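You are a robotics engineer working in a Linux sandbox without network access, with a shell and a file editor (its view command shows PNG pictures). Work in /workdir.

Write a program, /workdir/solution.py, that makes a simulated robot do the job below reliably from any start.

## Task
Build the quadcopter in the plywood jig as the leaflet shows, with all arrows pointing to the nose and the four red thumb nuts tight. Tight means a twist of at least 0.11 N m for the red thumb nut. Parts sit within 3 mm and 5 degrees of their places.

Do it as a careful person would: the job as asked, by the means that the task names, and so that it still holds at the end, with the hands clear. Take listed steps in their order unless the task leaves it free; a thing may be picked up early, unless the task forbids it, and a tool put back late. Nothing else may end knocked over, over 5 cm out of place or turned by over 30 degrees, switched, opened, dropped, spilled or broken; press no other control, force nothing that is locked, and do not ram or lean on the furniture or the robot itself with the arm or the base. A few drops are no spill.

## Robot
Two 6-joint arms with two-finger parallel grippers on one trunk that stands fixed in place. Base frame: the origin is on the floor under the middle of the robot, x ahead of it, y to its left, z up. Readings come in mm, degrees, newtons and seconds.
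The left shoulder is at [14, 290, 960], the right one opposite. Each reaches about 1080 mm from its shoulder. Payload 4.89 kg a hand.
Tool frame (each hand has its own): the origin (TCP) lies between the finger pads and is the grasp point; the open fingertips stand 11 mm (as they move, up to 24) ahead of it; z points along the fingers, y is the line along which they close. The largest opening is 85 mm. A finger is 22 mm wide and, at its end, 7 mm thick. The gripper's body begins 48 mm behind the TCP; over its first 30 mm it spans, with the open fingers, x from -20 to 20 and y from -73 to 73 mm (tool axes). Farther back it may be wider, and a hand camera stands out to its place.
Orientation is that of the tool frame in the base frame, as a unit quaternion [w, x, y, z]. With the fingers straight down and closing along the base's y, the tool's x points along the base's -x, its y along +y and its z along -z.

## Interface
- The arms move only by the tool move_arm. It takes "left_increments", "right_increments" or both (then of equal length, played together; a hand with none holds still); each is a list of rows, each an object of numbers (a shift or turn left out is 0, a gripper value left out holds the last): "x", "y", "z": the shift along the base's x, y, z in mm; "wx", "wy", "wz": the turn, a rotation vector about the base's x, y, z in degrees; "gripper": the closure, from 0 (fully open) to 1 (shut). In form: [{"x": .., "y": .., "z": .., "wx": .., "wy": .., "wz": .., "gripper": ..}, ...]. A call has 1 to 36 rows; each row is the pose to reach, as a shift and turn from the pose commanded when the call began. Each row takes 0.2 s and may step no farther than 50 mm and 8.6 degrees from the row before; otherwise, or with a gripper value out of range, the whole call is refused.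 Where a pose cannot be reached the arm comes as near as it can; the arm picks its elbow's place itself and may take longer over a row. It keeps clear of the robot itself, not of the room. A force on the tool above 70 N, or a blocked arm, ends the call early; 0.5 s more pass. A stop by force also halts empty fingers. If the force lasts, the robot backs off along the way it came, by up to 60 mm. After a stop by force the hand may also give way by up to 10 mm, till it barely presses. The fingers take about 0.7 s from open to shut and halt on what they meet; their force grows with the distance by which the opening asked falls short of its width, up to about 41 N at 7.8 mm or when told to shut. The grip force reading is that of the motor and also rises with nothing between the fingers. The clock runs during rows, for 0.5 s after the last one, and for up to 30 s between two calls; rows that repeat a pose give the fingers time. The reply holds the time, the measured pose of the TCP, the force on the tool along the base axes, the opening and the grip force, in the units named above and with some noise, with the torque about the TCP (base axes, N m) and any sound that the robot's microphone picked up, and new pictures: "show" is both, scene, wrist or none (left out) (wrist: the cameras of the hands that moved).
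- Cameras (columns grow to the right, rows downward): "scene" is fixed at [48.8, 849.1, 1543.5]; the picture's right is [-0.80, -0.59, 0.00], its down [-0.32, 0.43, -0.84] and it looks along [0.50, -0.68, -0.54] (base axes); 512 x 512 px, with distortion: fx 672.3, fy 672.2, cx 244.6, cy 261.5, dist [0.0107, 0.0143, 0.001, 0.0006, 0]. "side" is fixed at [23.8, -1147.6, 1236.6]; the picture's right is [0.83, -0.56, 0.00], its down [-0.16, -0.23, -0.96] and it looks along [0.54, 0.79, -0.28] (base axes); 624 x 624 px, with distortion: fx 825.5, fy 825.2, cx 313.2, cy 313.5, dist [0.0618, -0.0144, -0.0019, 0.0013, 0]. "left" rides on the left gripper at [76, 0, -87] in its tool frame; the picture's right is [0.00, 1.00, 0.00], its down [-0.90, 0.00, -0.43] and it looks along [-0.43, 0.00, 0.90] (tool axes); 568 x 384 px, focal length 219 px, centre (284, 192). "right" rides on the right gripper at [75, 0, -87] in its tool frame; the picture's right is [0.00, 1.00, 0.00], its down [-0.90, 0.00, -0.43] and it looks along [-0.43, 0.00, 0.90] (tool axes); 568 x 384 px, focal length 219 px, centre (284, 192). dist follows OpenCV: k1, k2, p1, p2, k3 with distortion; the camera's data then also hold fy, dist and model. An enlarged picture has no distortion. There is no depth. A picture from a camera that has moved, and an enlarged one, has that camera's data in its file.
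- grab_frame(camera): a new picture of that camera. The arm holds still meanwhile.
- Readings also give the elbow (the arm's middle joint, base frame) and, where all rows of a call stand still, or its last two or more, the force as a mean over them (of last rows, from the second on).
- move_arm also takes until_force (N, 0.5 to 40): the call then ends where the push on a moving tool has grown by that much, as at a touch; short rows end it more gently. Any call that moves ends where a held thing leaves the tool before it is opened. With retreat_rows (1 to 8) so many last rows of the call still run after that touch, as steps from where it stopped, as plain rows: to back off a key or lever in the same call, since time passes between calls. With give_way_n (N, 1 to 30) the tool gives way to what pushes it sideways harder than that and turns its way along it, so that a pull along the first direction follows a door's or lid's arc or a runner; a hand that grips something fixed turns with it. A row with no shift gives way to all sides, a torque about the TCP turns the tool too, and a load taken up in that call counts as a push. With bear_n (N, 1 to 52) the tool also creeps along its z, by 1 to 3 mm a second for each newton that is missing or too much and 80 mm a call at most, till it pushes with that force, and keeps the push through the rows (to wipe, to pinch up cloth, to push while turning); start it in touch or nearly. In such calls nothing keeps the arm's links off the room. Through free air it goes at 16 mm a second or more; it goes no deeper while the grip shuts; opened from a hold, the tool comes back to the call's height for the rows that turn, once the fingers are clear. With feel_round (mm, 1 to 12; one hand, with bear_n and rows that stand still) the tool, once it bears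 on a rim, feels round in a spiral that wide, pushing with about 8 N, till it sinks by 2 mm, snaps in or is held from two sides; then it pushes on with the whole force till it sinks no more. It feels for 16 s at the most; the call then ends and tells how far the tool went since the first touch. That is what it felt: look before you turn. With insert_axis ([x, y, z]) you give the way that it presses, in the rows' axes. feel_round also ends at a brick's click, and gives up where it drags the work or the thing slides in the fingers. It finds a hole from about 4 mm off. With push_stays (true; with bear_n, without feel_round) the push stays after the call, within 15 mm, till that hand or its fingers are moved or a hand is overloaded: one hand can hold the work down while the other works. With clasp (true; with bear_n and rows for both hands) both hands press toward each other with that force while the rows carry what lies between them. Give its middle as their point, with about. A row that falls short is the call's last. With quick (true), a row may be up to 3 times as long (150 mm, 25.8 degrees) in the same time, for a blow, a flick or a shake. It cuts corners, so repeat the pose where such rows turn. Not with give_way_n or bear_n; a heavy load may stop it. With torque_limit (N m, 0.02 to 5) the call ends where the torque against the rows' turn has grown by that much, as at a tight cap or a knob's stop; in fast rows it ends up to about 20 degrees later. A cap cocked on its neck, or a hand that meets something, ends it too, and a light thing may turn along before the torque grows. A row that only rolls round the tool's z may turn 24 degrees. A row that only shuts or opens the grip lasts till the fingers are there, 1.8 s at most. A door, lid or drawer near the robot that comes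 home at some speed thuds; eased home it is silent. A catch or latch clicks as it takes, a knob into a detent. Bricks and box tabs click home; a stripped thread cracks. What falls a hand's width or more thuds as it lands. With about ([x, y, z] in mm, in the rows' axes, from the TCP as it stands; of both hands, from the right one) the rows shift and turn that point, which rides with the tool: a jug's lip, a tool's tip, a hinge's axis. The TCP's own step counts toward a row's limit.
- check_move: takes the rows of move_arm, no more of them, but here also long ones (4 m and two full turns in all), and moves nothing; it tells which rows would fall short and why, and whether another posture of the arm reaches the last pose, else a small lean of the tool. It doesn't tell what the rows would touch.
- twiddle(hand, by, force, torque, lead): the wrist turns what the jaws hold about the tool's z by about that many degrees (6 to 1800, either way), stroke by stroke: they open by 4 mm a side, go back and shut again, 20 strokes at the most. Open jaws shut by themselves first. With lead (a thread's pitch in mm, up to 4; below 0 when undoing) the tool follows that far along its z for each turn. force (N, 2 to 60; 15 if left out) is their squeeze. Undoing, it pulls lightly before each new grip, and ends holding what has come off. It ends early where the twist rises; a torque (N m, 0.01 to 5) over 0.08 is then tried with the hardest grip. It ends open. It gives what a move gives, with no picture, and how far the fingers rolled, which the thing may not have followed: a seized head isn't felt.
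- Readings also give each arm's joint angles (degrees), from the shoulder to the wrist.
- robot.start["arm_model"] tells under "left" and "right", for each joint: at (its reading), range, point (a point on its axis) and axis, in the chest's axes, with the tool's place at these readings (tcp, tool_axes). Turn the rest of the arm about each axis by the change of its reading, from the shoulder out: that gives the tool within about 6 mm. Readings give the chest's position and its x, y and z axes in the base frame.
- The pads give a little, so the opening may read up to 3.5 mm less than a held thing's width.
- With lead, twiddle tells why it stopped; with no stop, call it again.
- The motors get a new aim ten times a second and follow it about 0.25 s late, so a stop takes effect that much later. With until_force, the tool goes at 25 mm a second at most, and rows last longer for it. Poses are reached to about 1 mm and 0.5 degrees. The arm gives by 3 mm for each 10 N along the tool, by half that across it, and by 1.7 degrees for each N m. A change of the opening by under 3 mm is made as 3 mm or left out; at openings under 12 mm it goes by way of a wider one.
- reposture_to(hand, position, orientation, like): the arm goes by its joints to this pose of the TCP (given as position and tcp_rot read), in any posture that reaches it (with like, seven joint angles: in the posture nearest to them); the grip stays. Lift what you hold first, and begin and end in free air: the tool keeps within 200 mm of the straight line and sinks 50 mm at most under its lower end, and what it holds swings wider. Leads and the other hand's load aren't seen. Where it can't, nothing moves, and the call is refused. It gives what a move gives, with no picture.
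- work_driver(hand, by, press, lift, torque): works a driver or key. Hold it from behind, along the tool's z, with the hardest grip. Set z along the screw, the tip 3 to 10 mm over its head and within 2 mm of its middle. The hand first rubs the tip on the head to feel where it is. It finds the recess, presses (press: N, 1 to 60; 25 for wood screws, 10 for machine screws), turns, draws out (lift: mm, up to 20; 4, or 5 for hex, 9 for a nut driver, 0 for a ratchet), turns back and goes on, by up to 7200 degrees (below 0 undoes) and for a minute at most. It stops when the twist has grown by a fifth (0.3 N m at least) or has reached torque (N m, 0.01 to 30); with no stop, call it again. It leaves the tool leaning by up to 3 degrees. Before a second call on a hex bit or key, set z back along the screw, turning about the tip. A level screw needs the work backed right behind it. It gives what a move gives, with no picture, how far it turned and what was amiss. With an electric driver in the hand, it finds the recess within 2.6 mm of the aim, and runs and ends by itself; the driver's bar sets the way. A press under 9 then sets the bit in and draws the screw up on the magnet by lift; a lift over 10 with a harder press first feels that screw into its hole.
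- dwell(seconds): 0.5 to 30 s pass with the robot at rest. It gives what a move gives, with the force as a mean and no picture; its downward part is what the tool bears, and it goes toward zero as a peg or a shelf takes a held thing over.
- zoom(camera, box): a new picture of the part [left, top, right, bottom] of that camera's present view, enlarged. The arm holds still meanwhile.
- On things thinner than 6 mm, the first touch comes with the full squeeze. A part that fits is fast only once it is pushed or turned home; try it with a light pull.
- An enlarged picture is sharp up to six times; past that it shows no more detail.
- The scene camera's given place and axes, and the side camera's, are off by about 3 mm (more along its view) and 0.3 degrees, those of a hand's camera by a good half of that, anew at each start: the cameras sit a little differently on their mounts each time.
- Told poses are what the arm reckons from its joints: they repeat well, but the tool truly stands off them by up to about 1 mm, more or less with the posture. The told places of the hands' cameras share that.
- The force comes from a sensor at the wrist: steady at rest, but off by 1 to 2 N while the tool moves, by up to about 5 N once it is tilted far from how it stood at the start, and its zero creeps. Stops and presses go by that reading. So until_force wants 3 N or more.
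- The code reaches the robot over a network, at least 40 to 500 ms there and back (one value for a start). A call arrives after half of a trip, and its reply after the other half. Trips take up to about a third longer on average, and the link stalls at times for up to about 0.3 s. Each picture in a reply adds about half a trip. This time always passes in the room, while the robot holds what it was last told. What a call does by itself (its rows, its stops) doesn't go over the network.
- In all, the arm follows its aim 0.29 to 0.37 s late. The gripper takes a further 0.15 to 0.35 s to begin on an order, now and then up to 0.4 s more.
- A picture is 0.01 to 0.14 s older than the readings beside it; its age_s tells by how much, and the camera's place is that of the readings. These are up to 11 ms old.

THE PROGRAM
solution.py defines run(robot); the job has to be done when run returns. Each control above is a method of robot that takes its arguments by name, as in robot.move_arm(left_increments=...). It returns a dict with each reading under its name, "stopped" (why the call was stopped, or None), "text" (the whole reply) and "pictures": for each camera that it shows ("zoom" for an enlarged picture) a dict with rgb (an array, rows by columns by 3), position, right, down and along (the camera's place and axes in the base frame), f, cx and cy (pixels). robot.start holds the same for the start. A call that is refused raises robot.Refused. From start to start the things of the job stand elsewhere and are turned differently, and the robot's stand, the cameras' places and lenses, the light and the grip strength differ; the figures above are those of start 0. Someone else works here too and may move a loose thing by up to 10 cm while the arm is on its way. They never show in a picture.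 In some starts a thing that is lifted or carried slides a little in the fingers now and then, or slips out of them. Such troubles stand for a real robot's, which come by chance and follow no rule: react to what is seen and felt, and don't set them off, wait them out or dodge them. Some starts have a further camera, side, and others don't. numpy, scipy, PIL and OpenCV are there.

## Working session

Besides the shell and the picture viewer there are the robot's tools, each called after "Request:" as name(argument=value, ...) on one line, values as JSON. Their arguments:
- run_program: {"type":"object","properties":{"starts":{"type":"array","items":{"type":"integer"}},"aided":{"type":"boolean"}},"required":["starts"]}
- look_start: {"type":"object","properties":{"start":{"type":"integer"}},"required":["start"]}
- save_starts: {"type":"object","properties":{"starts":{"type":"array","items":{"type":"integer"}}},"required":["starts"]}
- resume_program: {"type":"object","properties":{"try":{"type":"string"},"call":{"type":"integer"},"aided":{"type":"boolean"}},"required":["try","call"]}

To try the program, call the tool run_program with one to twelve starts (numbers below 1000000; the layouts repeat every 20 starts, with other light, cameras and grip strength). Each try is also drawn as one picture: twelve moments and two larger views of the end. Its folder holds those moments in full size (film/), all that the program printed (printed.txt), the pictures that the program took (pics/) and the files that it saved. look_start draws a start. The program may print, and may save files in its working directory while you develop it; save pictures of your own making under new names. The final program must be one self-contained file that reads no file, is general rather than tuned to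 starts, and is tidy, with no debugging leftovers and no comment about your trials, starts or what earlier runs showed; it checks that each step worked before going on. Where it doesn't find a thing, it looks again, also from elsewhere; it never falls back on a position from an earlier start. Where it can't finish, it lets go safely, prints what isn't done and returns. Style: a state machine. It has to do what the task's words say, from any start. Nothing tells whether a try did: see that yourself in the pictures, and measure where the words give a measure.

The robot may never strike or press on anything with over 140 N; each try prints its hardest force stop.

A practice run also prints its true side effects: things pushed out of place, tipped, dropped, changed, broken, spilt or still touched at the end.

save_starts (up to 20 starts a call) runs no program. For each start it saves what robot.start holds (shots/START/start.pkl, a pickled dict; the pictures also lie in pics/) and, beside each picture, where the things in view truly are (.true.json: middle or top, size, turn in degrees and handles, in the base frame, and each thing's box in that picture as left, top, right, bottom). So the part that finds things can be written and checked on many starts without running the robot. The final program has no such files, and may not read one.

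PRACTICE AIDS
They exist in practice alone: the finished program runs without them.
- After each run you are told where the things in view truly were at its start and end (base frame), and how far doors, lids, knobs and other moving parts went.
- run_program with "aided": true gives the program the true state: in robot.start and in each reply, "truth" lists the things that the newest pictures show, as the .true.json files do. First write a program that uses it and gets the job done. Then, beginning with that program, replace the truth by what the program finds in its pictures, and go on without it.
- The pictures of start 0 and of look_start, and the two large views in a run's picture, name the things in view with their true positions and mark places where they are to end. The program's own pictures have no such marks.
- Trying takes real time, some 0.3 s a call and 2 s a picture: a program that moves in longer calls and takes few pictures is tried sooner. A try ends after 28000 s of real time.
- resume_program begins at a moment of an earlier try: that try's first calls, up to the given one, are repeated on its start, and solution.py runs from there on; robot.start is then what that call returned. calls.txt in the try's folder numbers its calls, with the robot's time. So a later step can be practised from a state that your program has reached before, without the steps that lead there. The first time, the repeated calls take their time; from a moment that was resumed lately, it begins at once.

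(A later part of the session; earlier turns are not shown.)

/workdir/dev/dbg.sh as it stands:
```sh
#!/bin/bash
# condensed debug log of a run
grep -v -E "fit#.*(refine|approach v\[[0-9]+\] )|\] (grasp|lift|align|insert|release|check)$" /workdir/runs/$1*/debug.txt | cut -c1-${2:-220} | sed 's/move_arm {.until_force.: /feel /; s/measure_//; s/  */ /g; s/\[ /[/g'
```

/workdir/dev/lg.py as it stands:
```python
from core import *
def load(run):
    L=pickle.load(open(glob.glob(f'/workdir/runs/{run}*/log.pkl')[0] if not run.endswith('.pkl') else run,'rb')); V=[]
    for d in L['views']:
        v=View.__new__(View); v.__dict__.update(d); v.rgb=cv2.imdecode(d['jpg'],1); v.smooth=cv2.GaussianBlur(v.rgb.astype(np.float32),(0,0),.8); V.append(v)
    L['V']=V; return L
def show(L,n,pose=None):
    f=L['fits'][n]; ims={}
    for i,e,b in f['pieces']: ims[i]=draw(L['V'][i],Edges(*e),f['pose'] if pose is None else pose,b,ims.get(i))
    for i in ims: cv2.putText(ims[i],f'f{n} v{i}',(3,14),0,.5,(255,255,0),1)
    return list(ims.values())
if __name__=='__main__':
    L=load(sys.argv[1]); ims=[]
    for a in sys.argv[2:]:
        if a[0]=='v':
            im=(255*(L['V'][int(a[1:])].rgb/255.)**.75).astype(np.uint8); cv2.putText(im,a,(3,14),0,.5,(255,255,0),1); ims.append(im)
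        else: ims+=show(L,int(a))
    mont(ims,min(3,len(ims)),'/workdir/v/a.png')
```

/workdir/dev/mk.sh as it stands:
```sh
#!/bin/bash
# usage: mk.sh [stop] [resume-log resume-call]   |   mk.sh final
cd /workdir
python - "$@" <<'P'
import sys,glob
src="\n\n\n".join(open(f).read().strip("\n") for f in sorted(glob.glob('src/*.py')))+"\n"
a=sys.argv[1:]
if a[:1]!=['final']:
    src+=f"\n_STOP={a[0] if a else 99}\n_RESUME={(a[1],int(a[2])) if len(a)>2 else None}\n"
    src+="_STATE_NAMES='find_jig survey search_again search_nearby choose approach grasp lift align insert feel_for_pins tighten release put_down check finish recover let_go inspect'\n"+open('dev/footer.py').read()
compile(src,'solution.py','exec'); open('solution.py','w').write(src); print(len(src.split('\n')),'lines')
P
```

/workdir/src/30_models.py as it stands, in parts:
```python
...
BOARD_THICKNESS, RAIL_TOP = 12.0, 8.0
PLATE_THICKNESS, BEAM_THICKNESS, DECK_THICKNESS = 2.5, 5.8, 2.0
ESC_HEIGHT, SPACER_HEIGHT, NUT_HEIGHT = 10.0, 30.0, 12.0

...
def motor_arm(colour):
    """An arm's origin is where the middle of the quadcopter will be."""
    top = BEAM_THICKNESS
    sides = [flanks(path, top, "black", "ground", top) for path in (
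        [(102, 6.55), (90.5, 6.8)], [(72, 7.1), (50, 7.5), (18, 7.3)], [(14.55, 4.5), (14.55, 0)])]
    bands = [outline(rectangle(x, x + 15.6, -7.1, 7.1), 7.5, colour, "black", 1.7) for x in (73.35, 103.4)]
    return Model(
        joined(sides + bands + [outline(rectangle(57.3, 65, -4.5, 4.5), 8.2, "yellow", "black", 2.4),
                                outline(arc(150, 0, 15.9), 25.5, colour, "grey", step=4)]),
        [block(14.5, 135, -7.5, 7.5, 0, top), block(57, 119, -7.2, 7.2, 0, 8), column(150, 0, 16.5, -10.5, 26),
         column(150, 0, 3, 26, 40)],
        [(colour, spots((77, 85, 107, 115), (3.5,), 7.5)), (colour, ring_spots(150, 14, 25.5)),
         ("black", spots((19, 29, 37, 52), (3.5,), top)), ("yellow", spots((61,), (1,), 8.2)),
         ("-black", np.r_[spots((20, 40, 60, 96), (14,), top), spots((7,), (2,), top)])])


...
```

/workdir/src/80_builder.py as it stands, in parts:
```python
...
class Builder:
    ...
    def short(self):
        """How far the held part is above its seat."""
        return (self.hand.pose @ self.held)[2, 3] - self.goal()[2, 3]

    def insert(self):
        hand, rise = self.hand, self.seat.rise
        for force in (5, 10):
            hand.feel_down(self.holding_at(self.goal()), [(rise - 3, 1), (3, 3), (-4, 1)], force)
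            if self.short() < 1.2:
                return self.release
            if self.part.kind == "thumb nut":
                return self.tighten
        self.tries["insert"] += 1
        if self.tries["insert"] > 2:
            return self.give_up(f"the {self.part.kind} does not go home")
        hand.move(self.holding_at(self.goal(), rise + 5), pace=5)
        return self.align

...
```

View /workdir/v/leaf.png

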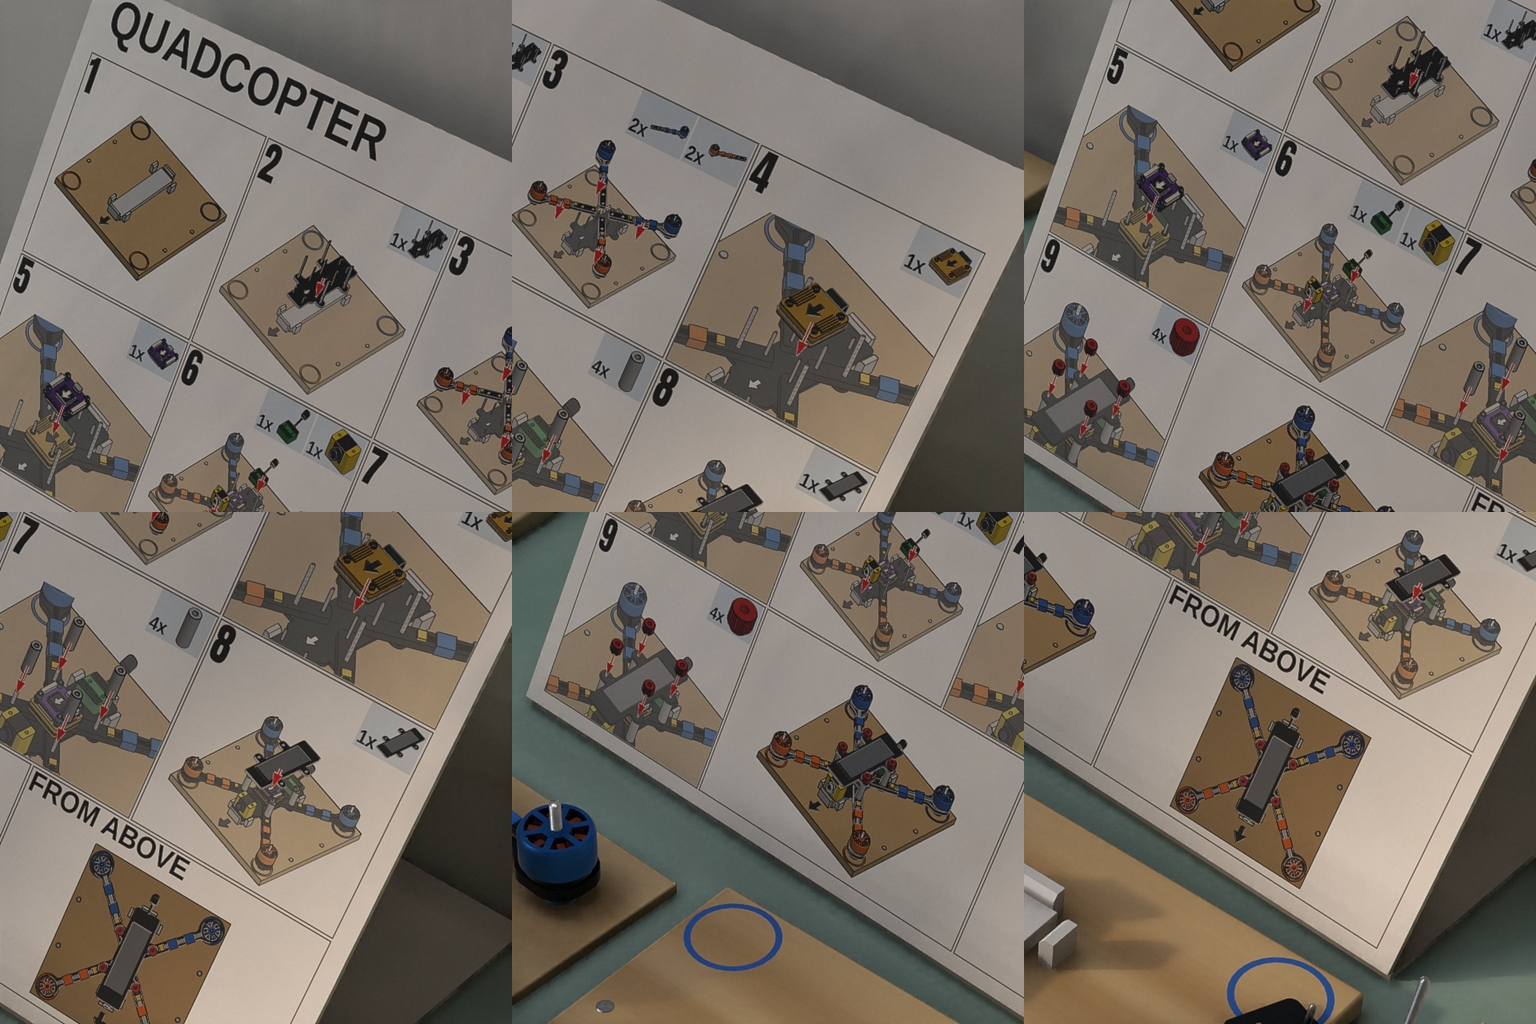

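```bash
cd /workdir && dev/dbg.sh 015 200 | tail -45; ls runs/015_start0; python - <<'E'
import pickle,glob,json
L=pickle.load(open('/workdir/runs/015_start0/log.pkl','rb'))
print(len(L['truth']),[s['call'] for s in L['states']])
print(json.dumps(L['truth'][-1][1])[:3000])
E
```

```text
[126 230] fit#44 work v[52, 53] sup 0.69 n 1009 d [0.03 0.04 -0.06 -0. -0. 0.03] at [785.97 -19.87 759.54]
[127 237] feel 5} pos [728.2, 37.7, 790.1] F [0.0, -0.3, -0.7] T [0.06, -0.03, 0.01] w 13.7 | stopped in row 27 33
[127 237] SHORT orange arm [0.1 0.04 6.79 -0.04 0.09 -0.04] rise 46.5
[128 240] feel 10} pos [728.9, 37.5, 784.7] F [0.4, -0.3, 1.0] T [0.05, 0.02, 0.03] w 13.7 | stopped in row 12 12
[128 240] SHORT orange arm [0.61 0.07 0.32 0.54 0.59 -0.04] rise 46.5
[131 244] fit#45 check v[55] sup 0.82 n 212 d [0.3 0.07 0.13 0.2 0.24 -0.21] at [786.27 -19.8 762.16]
[131 244] == speed controller to [0. 0. 8.3] left tilt -10 open 56 cost 10.2 score 0.92 [96. 216. -6.]
[135 252] fit#47 approach v[56, 57] sup 0.97 n 376 d [0.14 0.05 -0.44 0.01 -0. 0.01] at [686.12 -236.65 739.35]
[136 255] feel 5} pos [684.8, -236.1, 766.3] F [-0.2, -0.4, 0.5] T [0.05, 0.01, 0.03] w 56.6 | 14
[137 258] width 42.9 [0. -0.3 0.6]
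[139 260] fit#49 held v[58] sup 0.90 n 188 d [-0.05 0.26 0.02 0.02 0.09 -0.01] at [685.87 -236.5 769.53]
[141 263] fit#50 work v[59] sup 0.67 n 658 d [-0.54 0.25 0.31 0. -0. -0.22] at [785.43 -19.61 759.84]
[144 265] fit#51 held v[61] sup 0.90 n 188 d [-0. 0.01 0.02 -0. 0.02 -0.01] at [785.44 -20.53 797.84]
[144 265] fit#52 work v[59, 60] sup 0.69 n 1137 d [0.06 -0.06 0.02 0.01 -0. -0.01] at [785.49 -19.68 759.87]
[145 271] feel 5} pos [783.6, -19.2, 795.1] F [0.0, -0.7, 1.7] T [0.07, 0.05, 0.04] w 42.9 | stopped in row 26 26
[145 271] SHORT speed controller [-0.35 -0.05 0.67 -0.08 0.02 0. ] rise 24.2
[148 274] fit#53 check v[62] sup 0.97 n 152 d [-0.4 0.15 0.17 0.01 -0.38 0.04] at [785.09 -19.52 768.33]
[148 274] == flight controller to [0. 0. 18.3] right tilt 0 open 53 cost 8.4 score 0.86 [64. 286. -8.]
[153 287] fit#56 approach v[63, 64] sup 0.97 n 320 d [-0.04 -0.15 -0.2 0. 0. 0. ] at [720.13 -306.93 739.64]
[154 290] feel 5} pos [721.3, -306.0, 764.5] F [0.1, 0.4, 0.6] T [-0.06, 0.02, 0.01] w 53.4 | 14
[155 292] width 38.6 [0.2 0.4 0.6]
[157 294] fit#58 held v[65] sup 0.90 n 160 d [0.29 0.16 0.12 0. 0.36 0.04] at [719.12 -306.18 770.53]
[159 299] fit#59 work v[66] sup 0.71 n 605 d [-0.69 -0.52 -0.16 -0. -0. 0.2 ] at [784.8 -20.2 759.71]
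[162 300] fit#60 held v[68] sup 0.98 n 160 d [-0.03 0.02 0.03 -0. -0.04 0.01] at [784.84 -19.97 796.93]
[162 300] fit#61 work v[66, 67] sup 0.70 n 1128 d [0. -0.01 -0.04 -0.01 0.01 -0.03] at [784.8 -20.21 759.67]
[163 305] feel 5} pos [785.5, -19.3, 805.0] F [0.0, 0.0, 1.6] T [-0.05, 0.04, 0.01] w 38.6 | stopped in row 19 21
[163 305] SHORT flight controller [-0.04 -0.53 2.66 -0.22 0.03 0.02] rise 14.2
[164 308] feel 10} pos [785.5, -19.3, 804.9] F [0.5, 0.3, 1.5] T [-0.04, 0.02, 0.03] w 38.6 | stopped in row 10 10
[164 308] SHORT flight controller [-0.04 -0.53 2.56 -0.22 0.03 0.02] rise 14.2
[167 311] fit#62 work v[69] sup 0.71 n 588 d [-0.13 0.12 -0.27 -0.01 -0. -0. ] at [784.67 -20.08 759.41]
[170 313] fit#63 held v[71] sup 0.98 n 160 d [-0.03 0. 0.03 -0. -0.02 0. ] at [785.19 -19.36 796.68]
[170 313] fit#64 work v[69, 70] sup 0.68 n 1123 d [-0.01 -0.05 0. -0.02 0. -0.02] at [784.66 -20.14 759.41]
[171 317] feel 5} pos [786.1, -19.3, 814.0] F [-2.4, -1.3, -0.8] T [-0.15, 0.03, 0.07] w 38.6 | stopped in row 13 21
[171 317] SHORT flight controller [-0.3 -0.99 11.18 -0.12 0.45 -0.02] rise 14.2
[172 321] feel 10} pos [785.6, -19.1, 804.6] F [0.2, 0.2, 1.6] T [-0.09, 0.02, 0.04] w 38.6 | stopped in row 13 13
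[172 321] SHORT flight controller [-0.7 -0.83 1.78 -0.2 0.21 -0.02] rise 14.2
[175 324] fit#65 work v[72] sup 0.69 n 601 d [0.19 -0.07 0.17 -0. -0. 0.12] at [784.85 -20.2 759.58]
[178 326] fit#66 held v[74] sup 0.98 n 160 d [-0.02 -0. 0.03 -0. -0.02 -0.01] at [785.44 -19.64 797.22]
[178 326] fit#67 work v[72, 73] sup 0.68 n 1138 d [-0. -0.06 -0.24 -0.01 0. -0.11] at [784.84 -20.27 759.34]
[179 330] feel 5} pos [785.9, -19.0, 814.7] F [-1.1, -0.5, -0.3] T [-0.12, -0.01, 0.03] w 38.6 | stopped in row 14 22
[179 330] SHORT flight controller [-0.47 -0.74 11.92 -0.16 0.02 -0.05] rise 14.2
[180 333] feel 10} pos [785.8, -19.2, 804.9] F [-0.1, 0.0, 1.1] T [-0.1, 0.06, 0.04] w 38.6 | stopped in row 14 14
[180 333] SHORT flight controller [-0.57 -0.94 2.12 -0.16 0.02 -0.05] rise 14.2
[180 333] finish
[180 333] END fitted 6 real 226 cpu 16
calls.txt
debug.txt
film
film.png
log.pkl
pics
printed.txt
solution.py
180 [30, 47, 67, 84, 102, 112, 131, 148]
[{"name": "stud plate", "centre": [786.0, -20.0, 784.0], "size": [80.0, 156.0, 49.0], "yaw": -90.0, "tilt": 0, "foot_top_z": [760.0, 809.0]}, {"name": "orange motor arm", "centre": [722.0, 45.0, 778.0], "size": [153.0, 34.0, 51.0], "yaw": 135.0, "tilt": 0, "foot_top_z": [752.0, 803.0]}, {"name": "orange motor arm", "centre": [722.0, -83.0, 778.0], "size": [153.0, 34.0, 51.0], "yaw": -135.0, "tilt": 0, "foot_top_z": [752.0, 803.0]}, {"name": "blue motor arm", "centre": [850.0, -83.0, 778.0], "size": [153.0, 34.0, 51.0], "yaw": -45.0, "tilt": 0, "foot_top_z": [752.0, 803.0]}, {"name": "blue motor arm", "centre": [849.0, 45.0, 778.0], "size": [153.0, 34.0, 51.0], "yaw": 45.0, "tilt": 0, "foot_top_z": [752.0, 803.0]}, {"name": "battery deck", "centre": [875.0, -373.0, 756.0], "size": [80.0, 156.0, 5.0], "yaw": -88.0, "tilt": 0, "foot_top_z":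 [754.0, 759.0]}, {"name": "speed controller", "centre": [791.0, -19.0, 775.0], "size": [43.0, 53.0, 11.0], "yaw": -90.0, "tilt": 0, "foot_top_z": [769.0, 780.0]}, {"name": "flight controller", "centre": [786.0, -19.0, 785.0], "size": [39.0, 39.0, 9.0], "yaw": -90.0, "tilt": 0, "foot_top_z": [780.0, 789.0]}, {"name": "camera pod", "centre": [624.0, -204.0, 752.0], "size": [35.0, 33.0, 25.0], "yaw": -12.0, "tilt": 0, "foot_top_z": [740.0, 765.0]}, {"name": "video transmitter", "centre": [644.0, -318.0, 756.0], "size": [32.0, 63.0, 31.0], "yaw": -90.0, "tilt": 0, "foot_top_z": [740.0, 771.0]}, {"name": "frame spacer", "centre": [718.0, -410.0, 755.0], "size": [12.0, 12.0, 30.0], "yaw": 69.0, "tilt": 0, "foot_top_z": [740.0, 770.0]}, {"name": "frame spacer", "centre": [645.0, -369.0, 755.0], "size": [12.0, 12.0, 30.0], "yaw": -53.0, "tilt": 0, "foot_top_z": [740.0, 770.0]}, {"name": "frame spacer", "centre": [759.0, -406.0, 755.0], "size": [12.0, 12.0, 30.0], "yaw": -166.0, "tilt": 0, "foot_top_z": [740.0, 770.0]}, {"name": "frame spacer", "centre": [603.0, -368.0, 755.0], "size": [12.0, 12.0, 30.0], "yaw": -63.0, "tilt": 0, "foot_top_z": [740.0, 770.0]}, {"name": "red thumb nut", "centre": [611.0, -57.0, 746.0], "size": [16.0, 16.0, 12.0], "yaw": -90.0, "tilt": 0, "foot_top_z": [740.0, 752.0]}, {"name": "red thumb nut", "centre": [623.0, -261.0, 746.0], "size": [16.0, 16.0, 12.0], "yaw": -68.0, "tilt": 0, "foot_top_z": [740.0, 752.0]}]
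```

```bash
cd /workdir && python - <<'E'
import re
p='src/30_models.py'; s=open(p).read()
s=s.replace("PLATE_THICKNESS, BEAM_THICKNESS, DECK_THICKNESS = 2.5, 5.8, 2.0","PLATE_THICKNESS, BEAM_THICKNESS, DECK_THICKNESS = 2.5, 6.0, 2.0")
s=s.replace("ESC_HEIGHT, SPACER_HEIGHT, NUT_HEIGHT = 10.0,","ESC_HEIGHT, SPACER_HEIGHT, NUT_HEIGHT = 11.0,")
s=s.replace("    top = BEAM_THICKNESS\n","    top = BEAM_THICKNESS - 0.2\n")
open(p,'w').write(s)
p='src/80_builder.py'; s=open(p).read()
s=s.replace("if self.short() < 1.2:","if self.short() < 2.2:")
open(p,'w').write(s)
E
dev/mk.sh 99 /workdir/runs/015_start0/log.pkl 148; sed -n 140,152p runs/015_start0/calls.txt | cut -c1-200
```

```text
1572 lines
140 262.8 s move_arm
141 263.0 s zoom
142 264.7 s move_arm
143 264.8 s zoom
144 265.0 s zoom
145 270.9 s move_arm
146 272.3 s move_arm
147 274.3 s move_arm
148 274.4 s zoom
149 280.5 s move_arm
150 284.7 s move_arm
151 284.8 s zoom
152 286.7 s move_arm
```

Request:
resume_program(try="015_start0", call=147, aided=true)

```text
start 0: the program ran to its end; ended at 1267 s after 228 calls; force stops 0; side effects: none; picture: runs/016_start0/film.png
truly, at the start (base frame, mm): stud plate middle [845.0, -192.0, 774.0], turned -151.0 degrees; orange motor arm middle [700.0, 227.0, 771.0], turned -88.0 degrees; orange motor arm middle [667.0, 59.0, 767.0], turned 172.0 degrees; blue motor arm middle [633.0, 241.0, 761.0], turned -104.0 degrees; blue motor arm middle [894.0, 227.0, 771.0], turned -92.0 degrees; battery deck middle [875.0, -373.0, 756.0], turned -88.0 degrees; speed controller middle [691.0, -236.0, 745.0], turned -89.0 degrees; flight controller middle [721.0, -306.0, 744.0], turned 162.0 degrees; camera pod middle [624.0, -204.0, 752.0], turned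 -12.0 degrees; video transmitter middle [644.0, -318.0, 756.0], turned -90.0 degrees; frame spacer middle [718.0, -410.0, 755.0], turned 69.0 degrees; frame spacer middle [645.0, -369.0, 755.0], turned -53.0 degrees; frame spacer middle [759.0, -406.0, 755.0], turned -166.0 degrees; frame spacer middle [603.0, -368.0, 755.0], turned -63.0 degrees; red thumb nut middle [611.0, -57.0, 746.0], turned -90.0 degrees; red thumb nut middle [623.0, -261.0, 746.0], turned -68.0 degrees
truly, at the end (base frame, mm): stud plate middle [785.0, -20.0, 784.0], turned -90.0 degrees; orange motor arm middle [721.0, 44.0, 778.0], turned 135.0 degrees; orange motor arm middle [721.0, -84.0, 778.0], turned -135.0 degrees; blue motor arm middle [850.0, -83.0, 778.0], turned -44.0 degrees; blue motor arm middle [848.0, 45.0, 778.0], turned 46.0 degrees; battery deck middle [785.0, -20.0, 801.0], turned -90.0 degrees; speed controller middle [790.0, -20.0, 774.0], turned -90.0 degrees; flight controller middle [785.0, -20.0, 784.0], turned -90.0 degrees; camera pod middle [716.0, -20.0, 775.0], turned -90.0 degrees; video transmitter middle [864.0, -19.0, 779.0], turned -89.0 degrees; frame spacer middle [752.0, 12.0, 784.0], turned 40.0 degrees; frame spacer middle [753.0, -52.0, 784.0], turned 7.0 degrees; frame spacer middle [817.0, -52.0, 784.0], turned 164.0 degrees; frame spacer middle [817.0, 13.0, 784.0], turned -3.0 degrees; red thumb nut middle [817.0, -52.0, 807.0], turned -66.0 degrees; red thumb nut middle [753.0, -52.0, 807.0], turned 3.0 degrees
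```

```bash
cd /workdir && dev/dbg.sh 016 260; cat runs/016_start0/printed.txt
```

```text
[148 0] == flight controller to [0. 0. 19.5] right tilt 0 open 53 cost 7.2 score 0.86 [64. 286. -8.]
[153 286] fit#2 approach v[0, 1] sup 0.96 n 320 d [-0.01 -0.02 -0.22 -0. -0. 0.03] at [720.11 -306.82 739.61]
[154 290] feel 5} pos [721.1, -306.4, 764.5] F [0.4, 0.3, 0.5] T [-0.04, 0.04, 0.01] w 53.4 | 14
[155 292] width 39.4 [0. 0.1 0.8]
[157 294] fit#4 held v[2] sup 0.93 n 160 d [-0.1 0.09 -0.06 -0.02 -0.1 0.22] at [719.79 -306.65 769.95]
[159 298] fit#5 work v[3] sup 0.69 n 603 d [-0.79 -0.76 -0.38 -0.01 0. 0.1 ] at [784.7 -20.43 759.49]
[162 300] fit#6 held v[5] sup 0.98 n 160 d [-0.02 0.01 -0.01 -0.02 -0. 0.12] at [784.83 -20.47 797.12]
[162 300] fit#7 work v[3, 4] sup 0.71 n 1124 d [-0.02 0.11 0. -0.02 -0. 0.07] at [784.68 -20.32 759.5 ]
[163 306] feel 5} pos [785.8, -19.7, 804.6] F [0.3, 0.1, 1.7] T [0.0, 0.07, 0.01] w 39.4 | stopped in row 21 21
[163 306] SHORT flight controller [0.48 -0.19 1.02 -0.03 -0.26 0.05] rise 13.0
[166 309] fit#8 check v[6] sup 0.90 n 136 d [0.45 0.22 0.55 0.39 0.11 0.02] at [785.13 -20.09 779.55]
[166 309] == video transmitter to [-62. 0. 2.5] right tilt 0 open 46 cost 6.5 score 0.79 [142. 299. 4.]
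[170 316] fit#10 approach v[7, 8] sup 0.88 n 202 d [0.1 -0.1 -0.88 -0. -0. -0.22] at [625.7 -318.79 738.97]
[171 320] feel 5} pos [626.4, -318.2, 767.8] F [0.0, 0.6, 0.8] T [-0.07, -0.01, 0.02] w 45.6 | 14
[172 322] width 32.0 [0.1 0.7 1.1]
[174 323] fit#12 held v[9] sup 0.85 n 67 d [-0.16 0.19 -0.02 0.02 0.18 -0.01] at [625.11 -318.67 769.1 ]
[176 328] fit#13 work v[10] sup 0.72 n 822 d [-0.04 0.12 0.49 0. 0.01 0.03] at [784.64 -20.2 759.98]
[179 330] fit#14 held v[12] sup 0.70 n 67 d [-0.47 0.05 -0.11 0.01 -0.18 -0. ] at [847.31 -20.09 783.53]
[179 330] fit#15 work v[10, 11] sup 0.72 n 1467 d [0.01 0.02 0.27 0.01 0.01 0.02] at [784.65 -20.17 760.25]
[180 334] feel 5} pos [846.8, -19.4, 799.4] F [-1.1, 0.2, 0.8] T [-0.08, 0.02, 0.01] w 32.0 | stopped in row 15 22
[180 334] SHORT video transmitter [-0.09 0.04 8.4 -0.26 -0.13 -0.02] rise 15.0
[181 337] feel 10} pos [846.9, -19.6, 790.8] F [-1.0, 0.1, 5.9] T [-0.08, 0.07, 0.03] w 32.0 | 12
[181 337] SHORT video transmitter [0.01 -0.1 -0.2 -0.15 -0.13 -0.02] rise 15.0
[184 341] fit#16 check v[13] sup 0.47 n 93 d [-1.09 0.09 -0.18 -0.01 -0.16 0.13] at [845.57 -20. 762.54]
[184 341] == camera pod to [62. 0. 2.5] right tilt 0 open 49 cost 2.5 score 0.63 [162. 185. -0.]
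[188 348] fit#18 approach v[14, 15] sup 0.97 n 192 d [0.06 0.07 0.26 -0.01 0. -0.08] at [624.29 -199.29 740.06]
[189 352] feel 5} pos [624.9, -198.8, 772.4] F [-0.3, 0.3, 0.6] T [-0.04, -0.05, 0.02] w 48.8 | 14
[190 353] width 35.1 [0.1 0.4 0.6]
[192 355] fit#20 held v[16] sup 1.00 n 70 d [-0.02 -0.08 -0. -0.04 0.17 0.08] at [623.91 -199.2 770.37]
[194 359] fit#21 work v[17] sup 0.75 n 470 d [0.75 -0.08 -1.41 -0. -0. -0.16] at [785.4 -20.25 758.85]
[197 361] fit#22 held v[19] sup 1.00 n 70 d [0.12 -0.02 0.02 -0.02 0.25 0.05] at [722.71 -20.6 782.02]
[197 361] fit#23 work v[17, 18] sup 0.72 n 886 d [-0.33 -0.08 0.56 0. 0. -0.01] at [785.07 -20.33 759.41]
[198 365] feel 5} pos [724.1, -19.1, 805.9] F [-0.8, 0.7, 1.2] T [-0.09, -0.02, 0.03] w 35.1 | stopped in row 14 21
[198 365] SHORT camera pod [0.38 0.13 11.58 0.02 0.34 0.13] rise 15.0
[199 367] feel 10} pos [724.0, -19.1, 805.7] F [-0.7, 0.6, 1.3] T [-0.11, 0.04, 0.03] w 35.1 | stopped in row 7 ( 13
[199 367] SHORT camera pod [0.28 0.13 11.38 0.02 0.34 0.13] rise 15.0
[202 370] fit#24 work v[20] sup 0.75 n 508 d [-0. 0.03 0.04 0. -0. -0.03] at [785.06 -20.3 759.45]
[205 372] fit#25 held v[22] sup 1.00 n 70 d [0.05 0. 0.03 -0.01 0.18 0.05] at [722.46 -20.5 782.59]
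[205 372] fit#26 work v[20, 21] sup 0.74 n 881 d [-0.1 -0.02 0.1 -0. -0.01 0.04] at [784.96 -20.32 759.55]
[206 376] feel 5} pos [722.5, -19.4, 803.7] F [-2.4, 0.0, -0.6] T [-0.09, 0.07, -0.01] w 34.7 | stopped in row 15 21
[206 376] SHORT camera pod [-0.42 0.19 8.18 -0.08 -0.04 -0.08] rise 15.0
[207 380] feel 10} pos [722.4, -19.6, 795.4] F [-6.4, -0.6, 6.2] T [-0.08, 0.19, 0.0] w 34.7 | 12
[207 380] SHORT camera pod [-0.65 -0.01 -0.12 -0.08 0.19 -0.08] rise 15.0
[210 384] fit#27 check v[23] sup 1.00 n 96 d [-0.85 0.14 0.1 -0.01 0.27 -0.06] at [721.7 -20.12 763.01]
[210 384] == spacer to [32. 32. 8.5] right tilt 0 open 19 cost 3.2 score 0.79 [141. 350. 3.]
[214 390] fit#29 approach v[24, 25] sup 0.99 n 76 d [0.09 -0.01 -0.81 -0. -0. 0.05] at [643.53 -370.26 739.04]
[215 394] feel 5} pos [644.5, -369.2, 780.2] F [0.1, 0.7, 0.4] T [-0.09, 0.0, 0.02] w 18.7 | 14
[216 396] width 12.1 [0.1 0.7 0.2]
[218 397] fit#31 held v[26] sup 0.96 n 28 d [-0.19 -0.04 -0.04 -0.01 0.23 -0. ] at [643.52 -370.43 769.21]
[220 401] fit#32 work v[27] sup 0.65 n 818 d [-0.18 0.54 0.35 -0.01 -0.02 0.24] at [784.78 -19.78 759.9 ]
[223 403] fit#33 held v[29] sup 0.93 n 28 d [-0.02 -0.01 -0.01 -0. 0. -0. ] at [752.94 -52.33 814.04]
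[223 403] fit#34 work v[27, 28] sup 0.62 n 1605 d [0.05 -0.18 0.18 -0.02 -0.01 0.09] at [784.83 -19.96 760.08]
[224 410] feel 5} pos [753.6, -51.4, 809.0] F [-0.2, 0.9, 1.3] T [-0.12, -0.05, 0.01] w 12.1 | stopped in row 29 30
[224 410] SHORT spacer [0.18 -0.73 -0.36 -0.16 -0.06 -0.16] rise 40.5
[227 414] fit#35 check v[30] sup 0.86 n 28 d [-0.49 -0.38 -0.04 0.06 -0.05 0.03] at [752.48 -52.47 768.55]
[227 414] == spacer to [-32. 32. 8.5] right tilt 0 open 26 cost 1.7 score 0.78 [29. 387. 3.]
[231 420] fit#37 approach v[31, 32] sup 0.96 n 76 d [0.15 -0.03 -1.41 -0. -0. 0.04] at [757.71 -407.36 738.43]
[232 424] feel 5} pos [758.6, -406.6, 779.2] F [0.1, 1.1, 0.5] T [-0.16, 0.0, 0.02] w 25.7 | 14
[233 426] width 11.7 [0.3 0.3 0.5]
[235 427] fit#39 held v[33] sup 0.86 n 28 d [-0.33 0.03 -0.07 0.01 0.45 0. ] at [757.66 -407.38 769.22]
[237 432] fit#40 work v[34] sup 0.69 n 1044 d [-0.28 -0.12 -0.21 -0. -0. -0.26] at [784.55 -20.08 759.87]
[240 433] fit#41 held v[36] sup 1.00 n 28 d [-0.04 0.06 -0.02 0.01 -0.02 -0. ] at [817.07 -52.06 814.09]
[240 433] fit#42 work v[34, 35] sup 0.68 n 2034 d [0.12 -0.1 -0.03 -0. -0. -0.03] at [784.67 -20.17 759.84]
[241 441] feel 5} pos [817.5, -51.5, 808.1] F [0.0, 1.1, 1.7] T [-0.15, -0.02, 0.02] w 11.7 | stopped in row 30 30
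[241 441] SHORT spacer [0.32 -0.37 -0.97 -0.14 -0.14 -0.19] rise 40.5
[244 444] fit#43 check v[37] sup 0.81 n 26 d [0.04 0.33 -0.01 -0.02 -0.01 0.01] at [816.69 -51.86 768.35]
[244 444] == spacer to [-32. -32. 8.5] right tilt 0 open 26 cost 1.9 score 0.77 [183. 348. 3.]
[248 451] fit#45 approach v[38, 39] sup 0.99 n 76 d [0.12 0.01 -1.05 -0. -0. 0.03] at [601.6 -368.94 738.79]
[249 454] feel 5} pos [602.6, -368.2, 779.3] F [0.1, 0.7, 0.4] T [-0.11, 0.0, 0.01] w 26.5 | 14
[250 456] width 12.1 [0.2 0.7 0.6]
[252 458] fit#47 held v[40] sup 1.00 n 28 d [-0.16 0.02 -0.04 0. 0.18 -0. ] at [601.58 -368.9 769.25]
[254 463] fit#48 work v[41] sup 0.62 n 1045 d [0.14 -0.02 -0.17 -0.01 0. 0.03] at [784.81 -20.19 759.67]
[257 464] fit#49 held v[43] sup 0.96 n 28 d [-0.08 -0.01 -0.02 -0. 0.07 0. ] at [816.77 12.6 813.94]
[257 464] fit#50 work v[41, 42] sup 0.60 n 2065 d [-0.07 0.17 0.24 -0. 0.01 -0.02] at [784.74 -20.03 759.91]
[258 472] feel 5} pos [817.3, 12.4, 808.1] F [0.0, 1.1, 0.9] T [-0.14, -0.03, 0.02] w 12.1 | stopped in row 31 31
[258 472] SHORT spacer [-0.05 0. -0.54 0.12 0.04 0.01] rise 40.5
[261 476] fit#51 check v[44] sup 0.81 n 27 d [-0.21 -0.48 -0.02 0.07 -0.02 0. ] at [816.54 11.49 768.37]
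[261 476] == spacer to [32. -32. 8.5] right tilt 0 open 19 cost 3.3 score 0.77 [69. 390. 3.]
[265 482] fit#53 approach v[45, 46] sup 0.97 n 76 d [0.05 0.04 -0.41 0. 0. 0.02] at [716.88 -410.86 739.44]
[266 486] feel 5} pos [717.7, -410.3, 780.2] F [-0.5, 1.0, 0.3] T [-0.15, -0.08, 0.02] w 18.7 | 14
[267 488] width 12.1 [-0.4 1.1 0.2]
[269 490] fit#55 held v[47] sup 0.96 n 28 d [0.16 0.06 0.02 0.01 -0.29 0. ] at [716.68 -410.57 769.54]
[271 494] fit#56 work v[48] sup 0.71 n 792 d [-0.08 -0.03 -0.13 0.01 -0.01 -0.07] at [784.66 -20.05 759.78]
[274 496] fit#57 held v[50] sup 1.00 n 28 d [0.06 -0.04 0.01 -0.01 -0.16 -0. ] at [752.69 11.59 813.97]
[274 496] fit#58 work v[48, 49] sup 0.71 n 1516 d [0.05 0.02 -0.01 0. -0.01 0.06] at [784.71 -20.04 759.77]
[275 504] feel 5} pos [753.8, 12.6, 809.1] F [-0.1, 0.7, 1.3] T [-0.1, -0.04, 0.02] w 12.1 | stopped in row 31 31
[275 504] SHORT spacer [0.21 0.1 0.13 -0.28 0.09 -0.3 ] rise 40.5
[278 507] fit#59 check v[51] sup 0.85 n 27 d [-0.37 0.08 -0.02 -0.01 -0.03 -0.03] at [752.36 12.07 768.22]
[278 507] == battery deck to [0. 0. 38.5] right tilt 0 open 60 cost 2.5 score 0.93 [-89. 354. 3.]
[282 514] fit#61 approach v[52, 53] sup 0.96 n 832 d [0.02 0.12 -0.05 0.29 -0.45 -0.02] at [873.91 -374.46 753.44]
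[283 518] feel 5} pos [874.8, -373.7, 774.2] F [-0.3, 0.7, 0.4] T [-0.1, -0.05, 0.02] w 60.5 | 14
[284 520] width 46.0 [-0.4 0.7 0.8]
[286 522] fit#63 held v[54] sup 0.96 n 261 d [-0.05 0.08 0.12 0.03 -0.13 -0.11] at [873.92 -374.41 783.64]
[288 526] fit#64 work v[55] sup 0.83 n 269 d [0.11 -0.41 -0.1 -0. -0. -0.04] at [784.82 -20.44 759.67]
[291 528] fit#65 held v[57] sup 0.89 n 261 d [0.08 -0.01 -0.04 0.03 -0.02 -0.01] at [784.79 -20.58 813.64]
[291 528] fit#66 work v[55, 56] sup 0.85 n 547 d [0.02 0.1 -0.01 0. -0. -0.03] at [784.83 -20.34 759.66]
[292 533] feel 5} pos [785.8, -19.8, 819.2] F [-0.4, 0.7, 1.2] T [-0.06, -0.06, 0.02] w 46.0 | stopped in row 20 20
[292 533] SHORT battery deck [0.07 0.04 0.18 0. -0.02 -0.08] rise 10.5
[295 536] fit#67 check v[58] sup 0.78 n 386 d [-0.01 -0.16 -0.18 0.05 0.15 -0.15] at [784.81 -20.48 797.98]
[295 536] == thumb nut to [32. 32. 40.5] right tilt 0 open 29.5 cost 3.4 score 0.90 [162. 242. -6.]
[299 542] fit#69 approach v[59, 60] sup 0.91 n 128 d [0.12 0.03 -0.85 -0. -0. -0.01] at [622.05 -261.89 738.98]
[300 546] feel 5} pos [623.0, -261.4, 768.0] F [-0.3, 0.4, 0.4] T [-0.06, -0.06, 0.02] w 30.0 | 14
[301 548] width 16.0 [-0.4 0.4 0.2]
[303 550] fit#71 held v[61] sup 0.56 n 48 d [-0.25 -0.03 -0.06 -0. -0. 0. ] at [622.13 -261.98 769.46]
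[305 555] fit#72 work v[62] sup 0.67 n 618 d [-0.11 0.15 0.01 0.01 0. 0.07] at [784.73 -20.2 759.67]
[308 557] fit#73 held v[64] sup 0.55 n 47 d [-0.09 -0.02 -0.03 -0. -0.05 -0. ] at [752.35 -51.98 813.71]
[308 557] fit#74 work v[62, 63] sup 0.68 n 1184 d [0.01 0.07 -0.02 0.01 0.01 -0. ] at [784.74 -20.12 759.64]
[309 561] feel 5} pos [753.1, -51.7, 833.1] F [0.0, 0.8, 0.9] T [-0.13, -0.01, 0.02] w 16.0 | stopped in row 15 20
[309 561] SHORT thumb nut [-0.6 -0.23 4.26 -0.05 0.01 -0.23] rise 8.5
[309 561] tighten
[310 627] twiddle {'hand': 'right', 'by': 1800, 'force': 20, 'torque': 0.15, 'lead': 0.7} pos [753.8, -52.8, 831.7] F [0.0, 0.6, -0.3] T [-0.1, -0.02, 0.01] w 25.0 | 0
[310 627] text fingers rolled: 1120.0 / strokes: 7
[311 689] twiddle {'hand': 'right', 'by': 1800, 'force': 20, 'torque': 0.15, 'lead': 0.7} pos [753.1, -52.4, 830.3] F [-0.3, 0.2, 0.0] T [-0.04, -0.05, 0.0] w 25.0 | 0
[311 689] text fingers rolled: 900.0 / strokes: 6
[312 715] twiddle {'hand': 'right', 'by': 1800, 'force': 20, 'torque': 0.15, 'lead': 0.7} pos [753.3, -52.5, 830.0] F [0.1, 0.2, -0.5] T [-0.04, 0.0, 0.01] w 24.6 | the twist at the wrist rose to the torque asked for 0
[312 715] text fingers rolled: 127.0 / strokes: 3 / stopped: the twist at the wrist rose to the torque asked for
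[315 718] fit#75 check v[65] sup 0.69 n 64 d [-0.44 -0.59 0.12 -0.03 -0.03 0. ] at [752.28 -52.68 800.27]
[315 718] == thumb nut to [-32. 32. 40.5] right tilt 0 open 29.5 cost 3.4 score 0.81 [174. 37. -6.]
[319 725] fit#77 approach v[66, 67] sup 0.83 n 128 d [0.07 0.03 -0.65 0. -0. -0.1 ] at [610.09 -57.85 739.19]
[320 729] feel 5} pos [610.9, -57.0, 768.5] F [0.2, 0.3, 0.4] T [-0.04, 0.03, 0.01] w 29.6 | 14
[321 730] width 16.0 [-0.2 0.1 0.3]
[323 732] fit#79 held v[68] sup 0.57 n 46 d [0.09 0.06 0.01 0. -0.05 -0. ] at [609.66 -58.25 769.31]
[325 736] fit#80 work v[69] sup 0.56 n 670 d [-0.58 -0.51 0.17 0.01 -0. 0.19] at [784.16 -20.64 759.81]
[328 738] fit#81 held v[71] sup 0.57 n 46 d [0.01 0.05 -0. 0. -0.03 0. ] at [816.53 -52.8 813.91]
[328 738] fit#82 work v[69, 70] sup 0.58 n 1265 d [0.07 0.05 -0.09 0.01 0. -0.02] at [784.23 -20.59 759.73]
[329 742] feel 5} pos [816.5, -51.7, 834.1] F [0.1, 0.5, 0.5] T [-0.08, -0.02, 0.01] w 16.0 | stopped in row 16 20
[329 742] SHORT thumb nut [-0.04 0.01 4.98 0.08 0.09 -0.13] rise 8.5
[329 742] tighten
[330 807] twiddle {'hand': 'right', 'by': 1800, 'force': 20, 'torque': 0.15, 'lead': 0.7} pos [816.5, -52.5, 832.6] F [-0.5, 0.1, -0.1] T [-0.02, -0.07, 0.02] w 25.0 | 0
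[330 807] text fingers rolled: 1120.0 / strokes: 7
[331 870] twiddle {'hand': 'right', 'by': 1800, 'force': 20, 'torque': 0.15, 'lead': 0.7} pos [816.4, -52.4, 831.2] F [0.0, 0.4, 0.0] T [-0.06, 0.0, 0.01] w 25.0 | 0
[331 870] text fingers rolled: 900.0 / strokes: 6
[332 896] twiddle {'hand': 'right', 'by': 1800, 'force': 20, 'torque': 0.15, 'lead': 0.7} pos [816.7, -52.1, 830.9] F [-0.1, 0.2, 0.4] T [-0.04, -0.02, 0.0] w 25.0 | the twist at the wrist rose to the torque asked for 0
[332 896] text fingers rolled: 128.0 / strokes: 3 / stopped: the twist at the wrist rose to the torque asked for
[335 899] fit#83 check v[72] sup 0.66 n 64 d [-0.62 -0.5 0.11 -0.05 -0.04 -0.04] at [815.68 -53.01 800.34]
[335 899] == thumb nut to [-32. -32. 40.5] right tilt 0 open 29.5 cost 3.3 score 0.78 [148. 386. -6.]
[339 906] fit#85 approach v[73, 74] sup 0.83 n 128 d [0.06 0.02 -0.56 0. -0. -0.17] at [636.93 -407.14 739.28]
[340 910] feel 5} pos [637.6, -406.5, 768.7] F [0.2, 0.4, 0.2] T [-0.06, 0.02, 0.02] w 30.0 | 14
[341 912] width 15.6 [0.5 0.3 0.2]
[343 913] fit#87 held v[75] sup 0.56 n 45 d [-0.16 0.01 -0.04 0. -0.01 -0. ] at [636.69 -407.24 769.62]
[345 918] fit#88 work v[76] sup 0.72 n 801 d [-0.33 -0.45 0.12 0.01 0.01 0.03] at [783.9 -21.04 759.84]
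[348 920] fit#89 held v[78] sup 0.67 n 45 d [-0.03 -0.01 -0.01 -0. -0.07 0. ] at [815.19 11.11 813.49]
[348 920] fit#90 work v[76, 77] sup 0.73 n 1521 d [-0.08 0.02 -0.08 0.01 0. -0.03] at [783.82 -21.02 759.76]
[349 924] feel 5} pos [816.5, 11.2, 834.2] F [0.3, 0.7, 0.8] T [-0.08, 0.0, 0.02] w 15.6 | stopped in row 13 19
[349 924] SHORT thumb nut [0.06 -0.24 5.02 0.11 -0.05 -0.16] rise 8.5
[349 924] tighten
[350 989] twiddle {'hand': 'right', 'by': 1800, 'force': 20, 'torque': 0.15, 'lead': 0.7} pos [817.4, 11.9, 832.9] F [0.2, 0.1, -0.5] T [-0.03, 0.02, 0.0] w 24.6 | 0
[350 989] text fingers rolled: 1120.0 / strokes: 7
[351 1052] twiddle {'hand': 'right', 'by': 1800, 'force': 20, 'torque': 0.15, 'lead': 0.7} pos [817.3, 10.9, 830.1] F [0.2, -0.1, -0.6] T [0.0, 0.02, 0.01] w 24.6 | 0
[351 1052] text fingers rolled: 900.0 / strokes: 6
[352 1077] twiddle {'hand': 'right', 'by': 1800, 'force': 20, 'torque': 0.15, 'lead': 0.7} pos [817.8, 11.4, 830.0] F [-0.2, -0.2, -0.2] T [0.03, -0.03, 0.0] w 24.6 | the twist at the wrist rose to the torque asked for 0
[352 1077] text fingers rolled: 128.0 / strokes: 3 / stopped: the twist at the wrist rose to the torque asked for
[355 1079] fit#91 check v[79] sup 0.83 n 64 d [0.55 0.06 0.01 -0.01 0.06 0.04] at [816.29 11.11 800.28]
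[355 1079] == thumb nut to [32. -32. 40.5] right tilt 0 open 29.5 cost 3.2 score 0.75 [95. 342. -6.]
[359 1086] fit#93 approach v[80, 81] sup 0.82 n 128 d [0.07 -0.02 -0.68 -0. -0. 0.05] at [690.06 -364.01 739.16]
[360 1090] feel 5} pos [690.8, -363.1, 769.0] F [0.0, 0.5, 0.5] T [-0.09, -0.01, 0.01] w 29.6 | 14
[361 1092] width 16.0 [0.1 0.4 0.1]
[363 1094] fit#95 held v[82] sup 0.56 n 48 d [-0.12 0.01 -0.03 0. -0.04 -0. ] at [689.38 -363.48 768.9 ]
[365 1099] fit#96 work v[83] sup 0.67 n 804 d [0.8 -0.26 0.06 0.01 -0. -0.14] at [784.62 -21.28 759.82]
[368 1101] fit#97 held v[85] sup 0.58 n 48 d [-0.03 -0. -0.01 -0. -0.09 -0. ] at [752.85 10.5 814.24]
[368 1101] fit#98 work v[83, 84] sup 0.68 n 1561 d [0.1 0.06 -0.06 0.01 -0.01 -0.02] at [784.72 -21.22 759.76]
[369 1105] feel 5} pos [753.4, 11.5, 834.3] F [-0.3, 0.2, 0.7] T [-0.02, -0.01, 0.01] w 16.0 | stopped in row 15 20
[369 1105] SHORT thumb nut [-0.17 0.13 4.66 0.03 -0.19 -0.17] rise 8.5
[369 1105] tighten
[370 1170] twiddle {'hand': 'right', 'by': 1800, 'force': 20, 'torque': 0.15, 'lead': 0.7} pos [753.8, 11.2, 832.4] F [-0.1, 0.6, -0.2] T [-0.09, -0.01, -0.01] w 25.0 | 0
[370 1170] text fingers rolled: 1120.0 / strokes: 7
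[371 1233] twiddle {'hand': 'right', 'by': 1800, 'force': 20, 'torque': 0.15, 'lead': 0.7} pos [752.7, 12.2, 831.8] F [0.1, 0.4, -0.2] T [-0.07, 0.01, 0.0] w 25.0 | 0
[371 1233] text fingers rolled: 900.0 / strokes: 6
[372 1258] twiddle {'hand': 'right', 'by': 1800, 'force': 20, 'torque': 0.15, 'lead': 0.7} pos [752.4, 11.8, 832.3] F [0.1, 0.1, -0.4] T [-0.03, 0.02, 0.0] w 25.0 | the twist at the wrist rose to the torque asked for 0
[372 1258] text fingers rolled: 128.0 / strokes: 3 / stopped: the twist at the wrist rose to the torque asked for
[375 1261] fit#99 check v[86] sup 0.72 n 64 d [-0.98 0.19 -0.05 0. 0.12 -0. ] at [751.74 10.96 800.22]
[375 1261] finish
[376 1266] END fitted 18 real 1504 cpu 12
```

View /workdir/runs/016_start0/film.png

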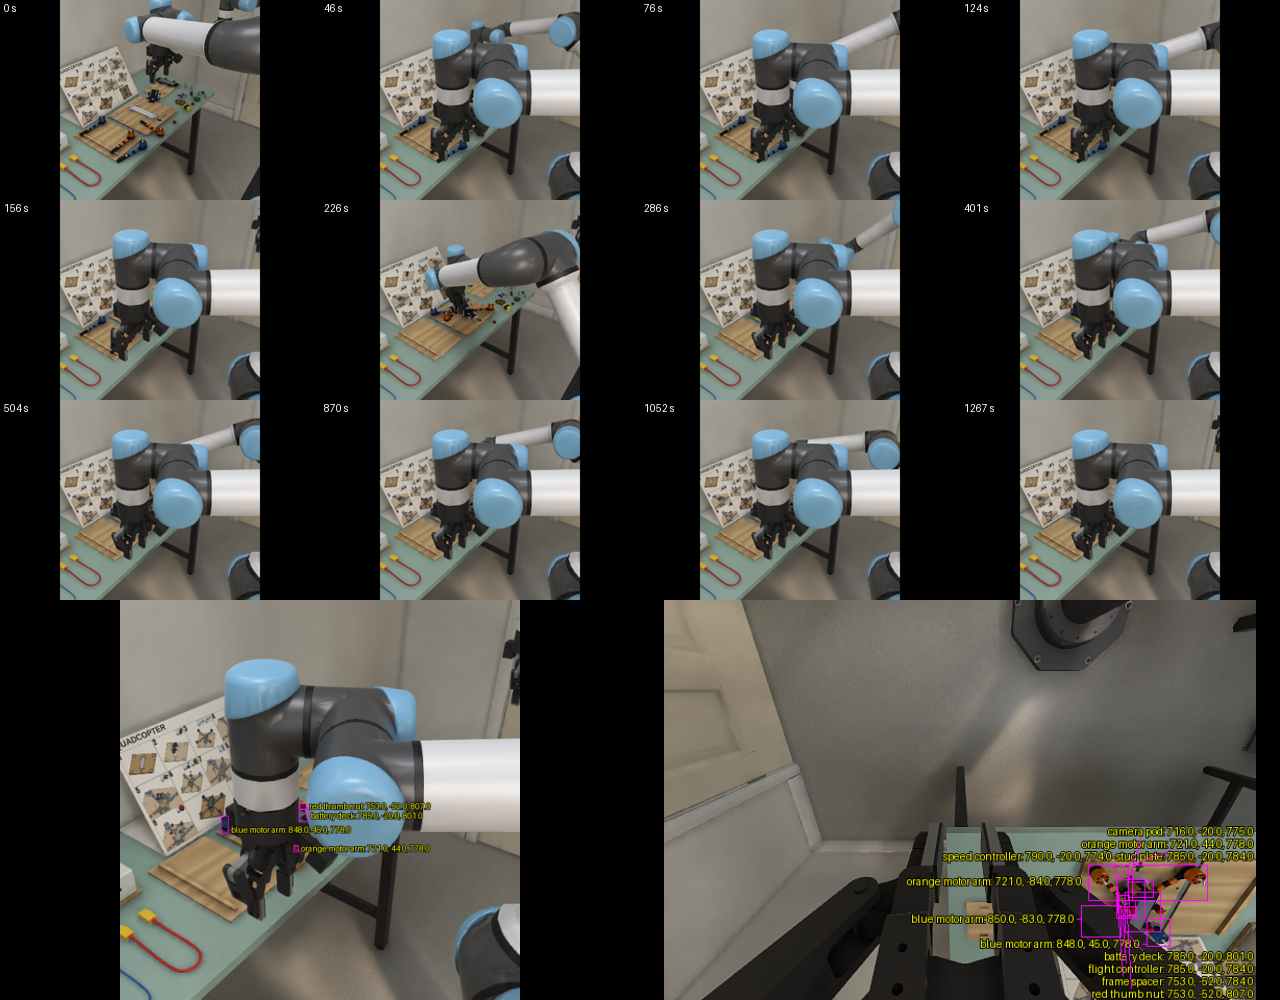

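```bash
cd /workdir; for d in runs/009_* runs/016*; do echo $d $(stat -c '%y' $d/solution.py | cut -c12-19) $(ls -t --time-style=full-iso -l $d/pics | tail -1 | awk '{print substr($7,1,8)}') $(stat -c '%y' $d/film.png | cut -c12-19) $(tail -1 $d/calls.txt); done; nproc; free -m; du -sh runs
```

```text
runs/009_start10 14:56:09 00:00:00 00:00:00 31 25.3 s zoom
runs/009_start11 14:56:25 00:00:00 00:00:00 31 28.9 s zoom
runs/009_start12 14:56:06 00:00:00 00:00:00 31 29.7 s zoom
runs/009_start13 14:56:26 00:00:00 00:00:00 31 27.4 s zoom
runs/009_start14 14:56:08 00:00:00 00:00:00 31 26.0 s zoom
runs/009_start15 14:56:11 00:00:00 00:00:00 31 32.1 s zoom
runs/009_start18 14:55:51 00:00:00 00:00:00 31 39.5 s zoom
runs/009_start19 14:55:50 00:00:00 00:00:00 31 33.2 s zoom
runs/009_start7 14:55:47 00:00:00 00:00:00 31 24.0 s zoom
runs/009_start9 14:55:49 00:00:00 00:00:00 31 36.5 s zoom
runs/016_start0 15:55:32 00:00:00 00:00:00 375 1266.5 s move_arm
2
               total        used        free      shared  buff/cache   available
Mem:            3984         355        3634          13         216        3629
Swap:              0           0           0
979M	runs
```

```bash
cd /workdir && python dev/lg.py 016 14 16 22 27 73 75 66 67 98
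```

```text
(no output)
```

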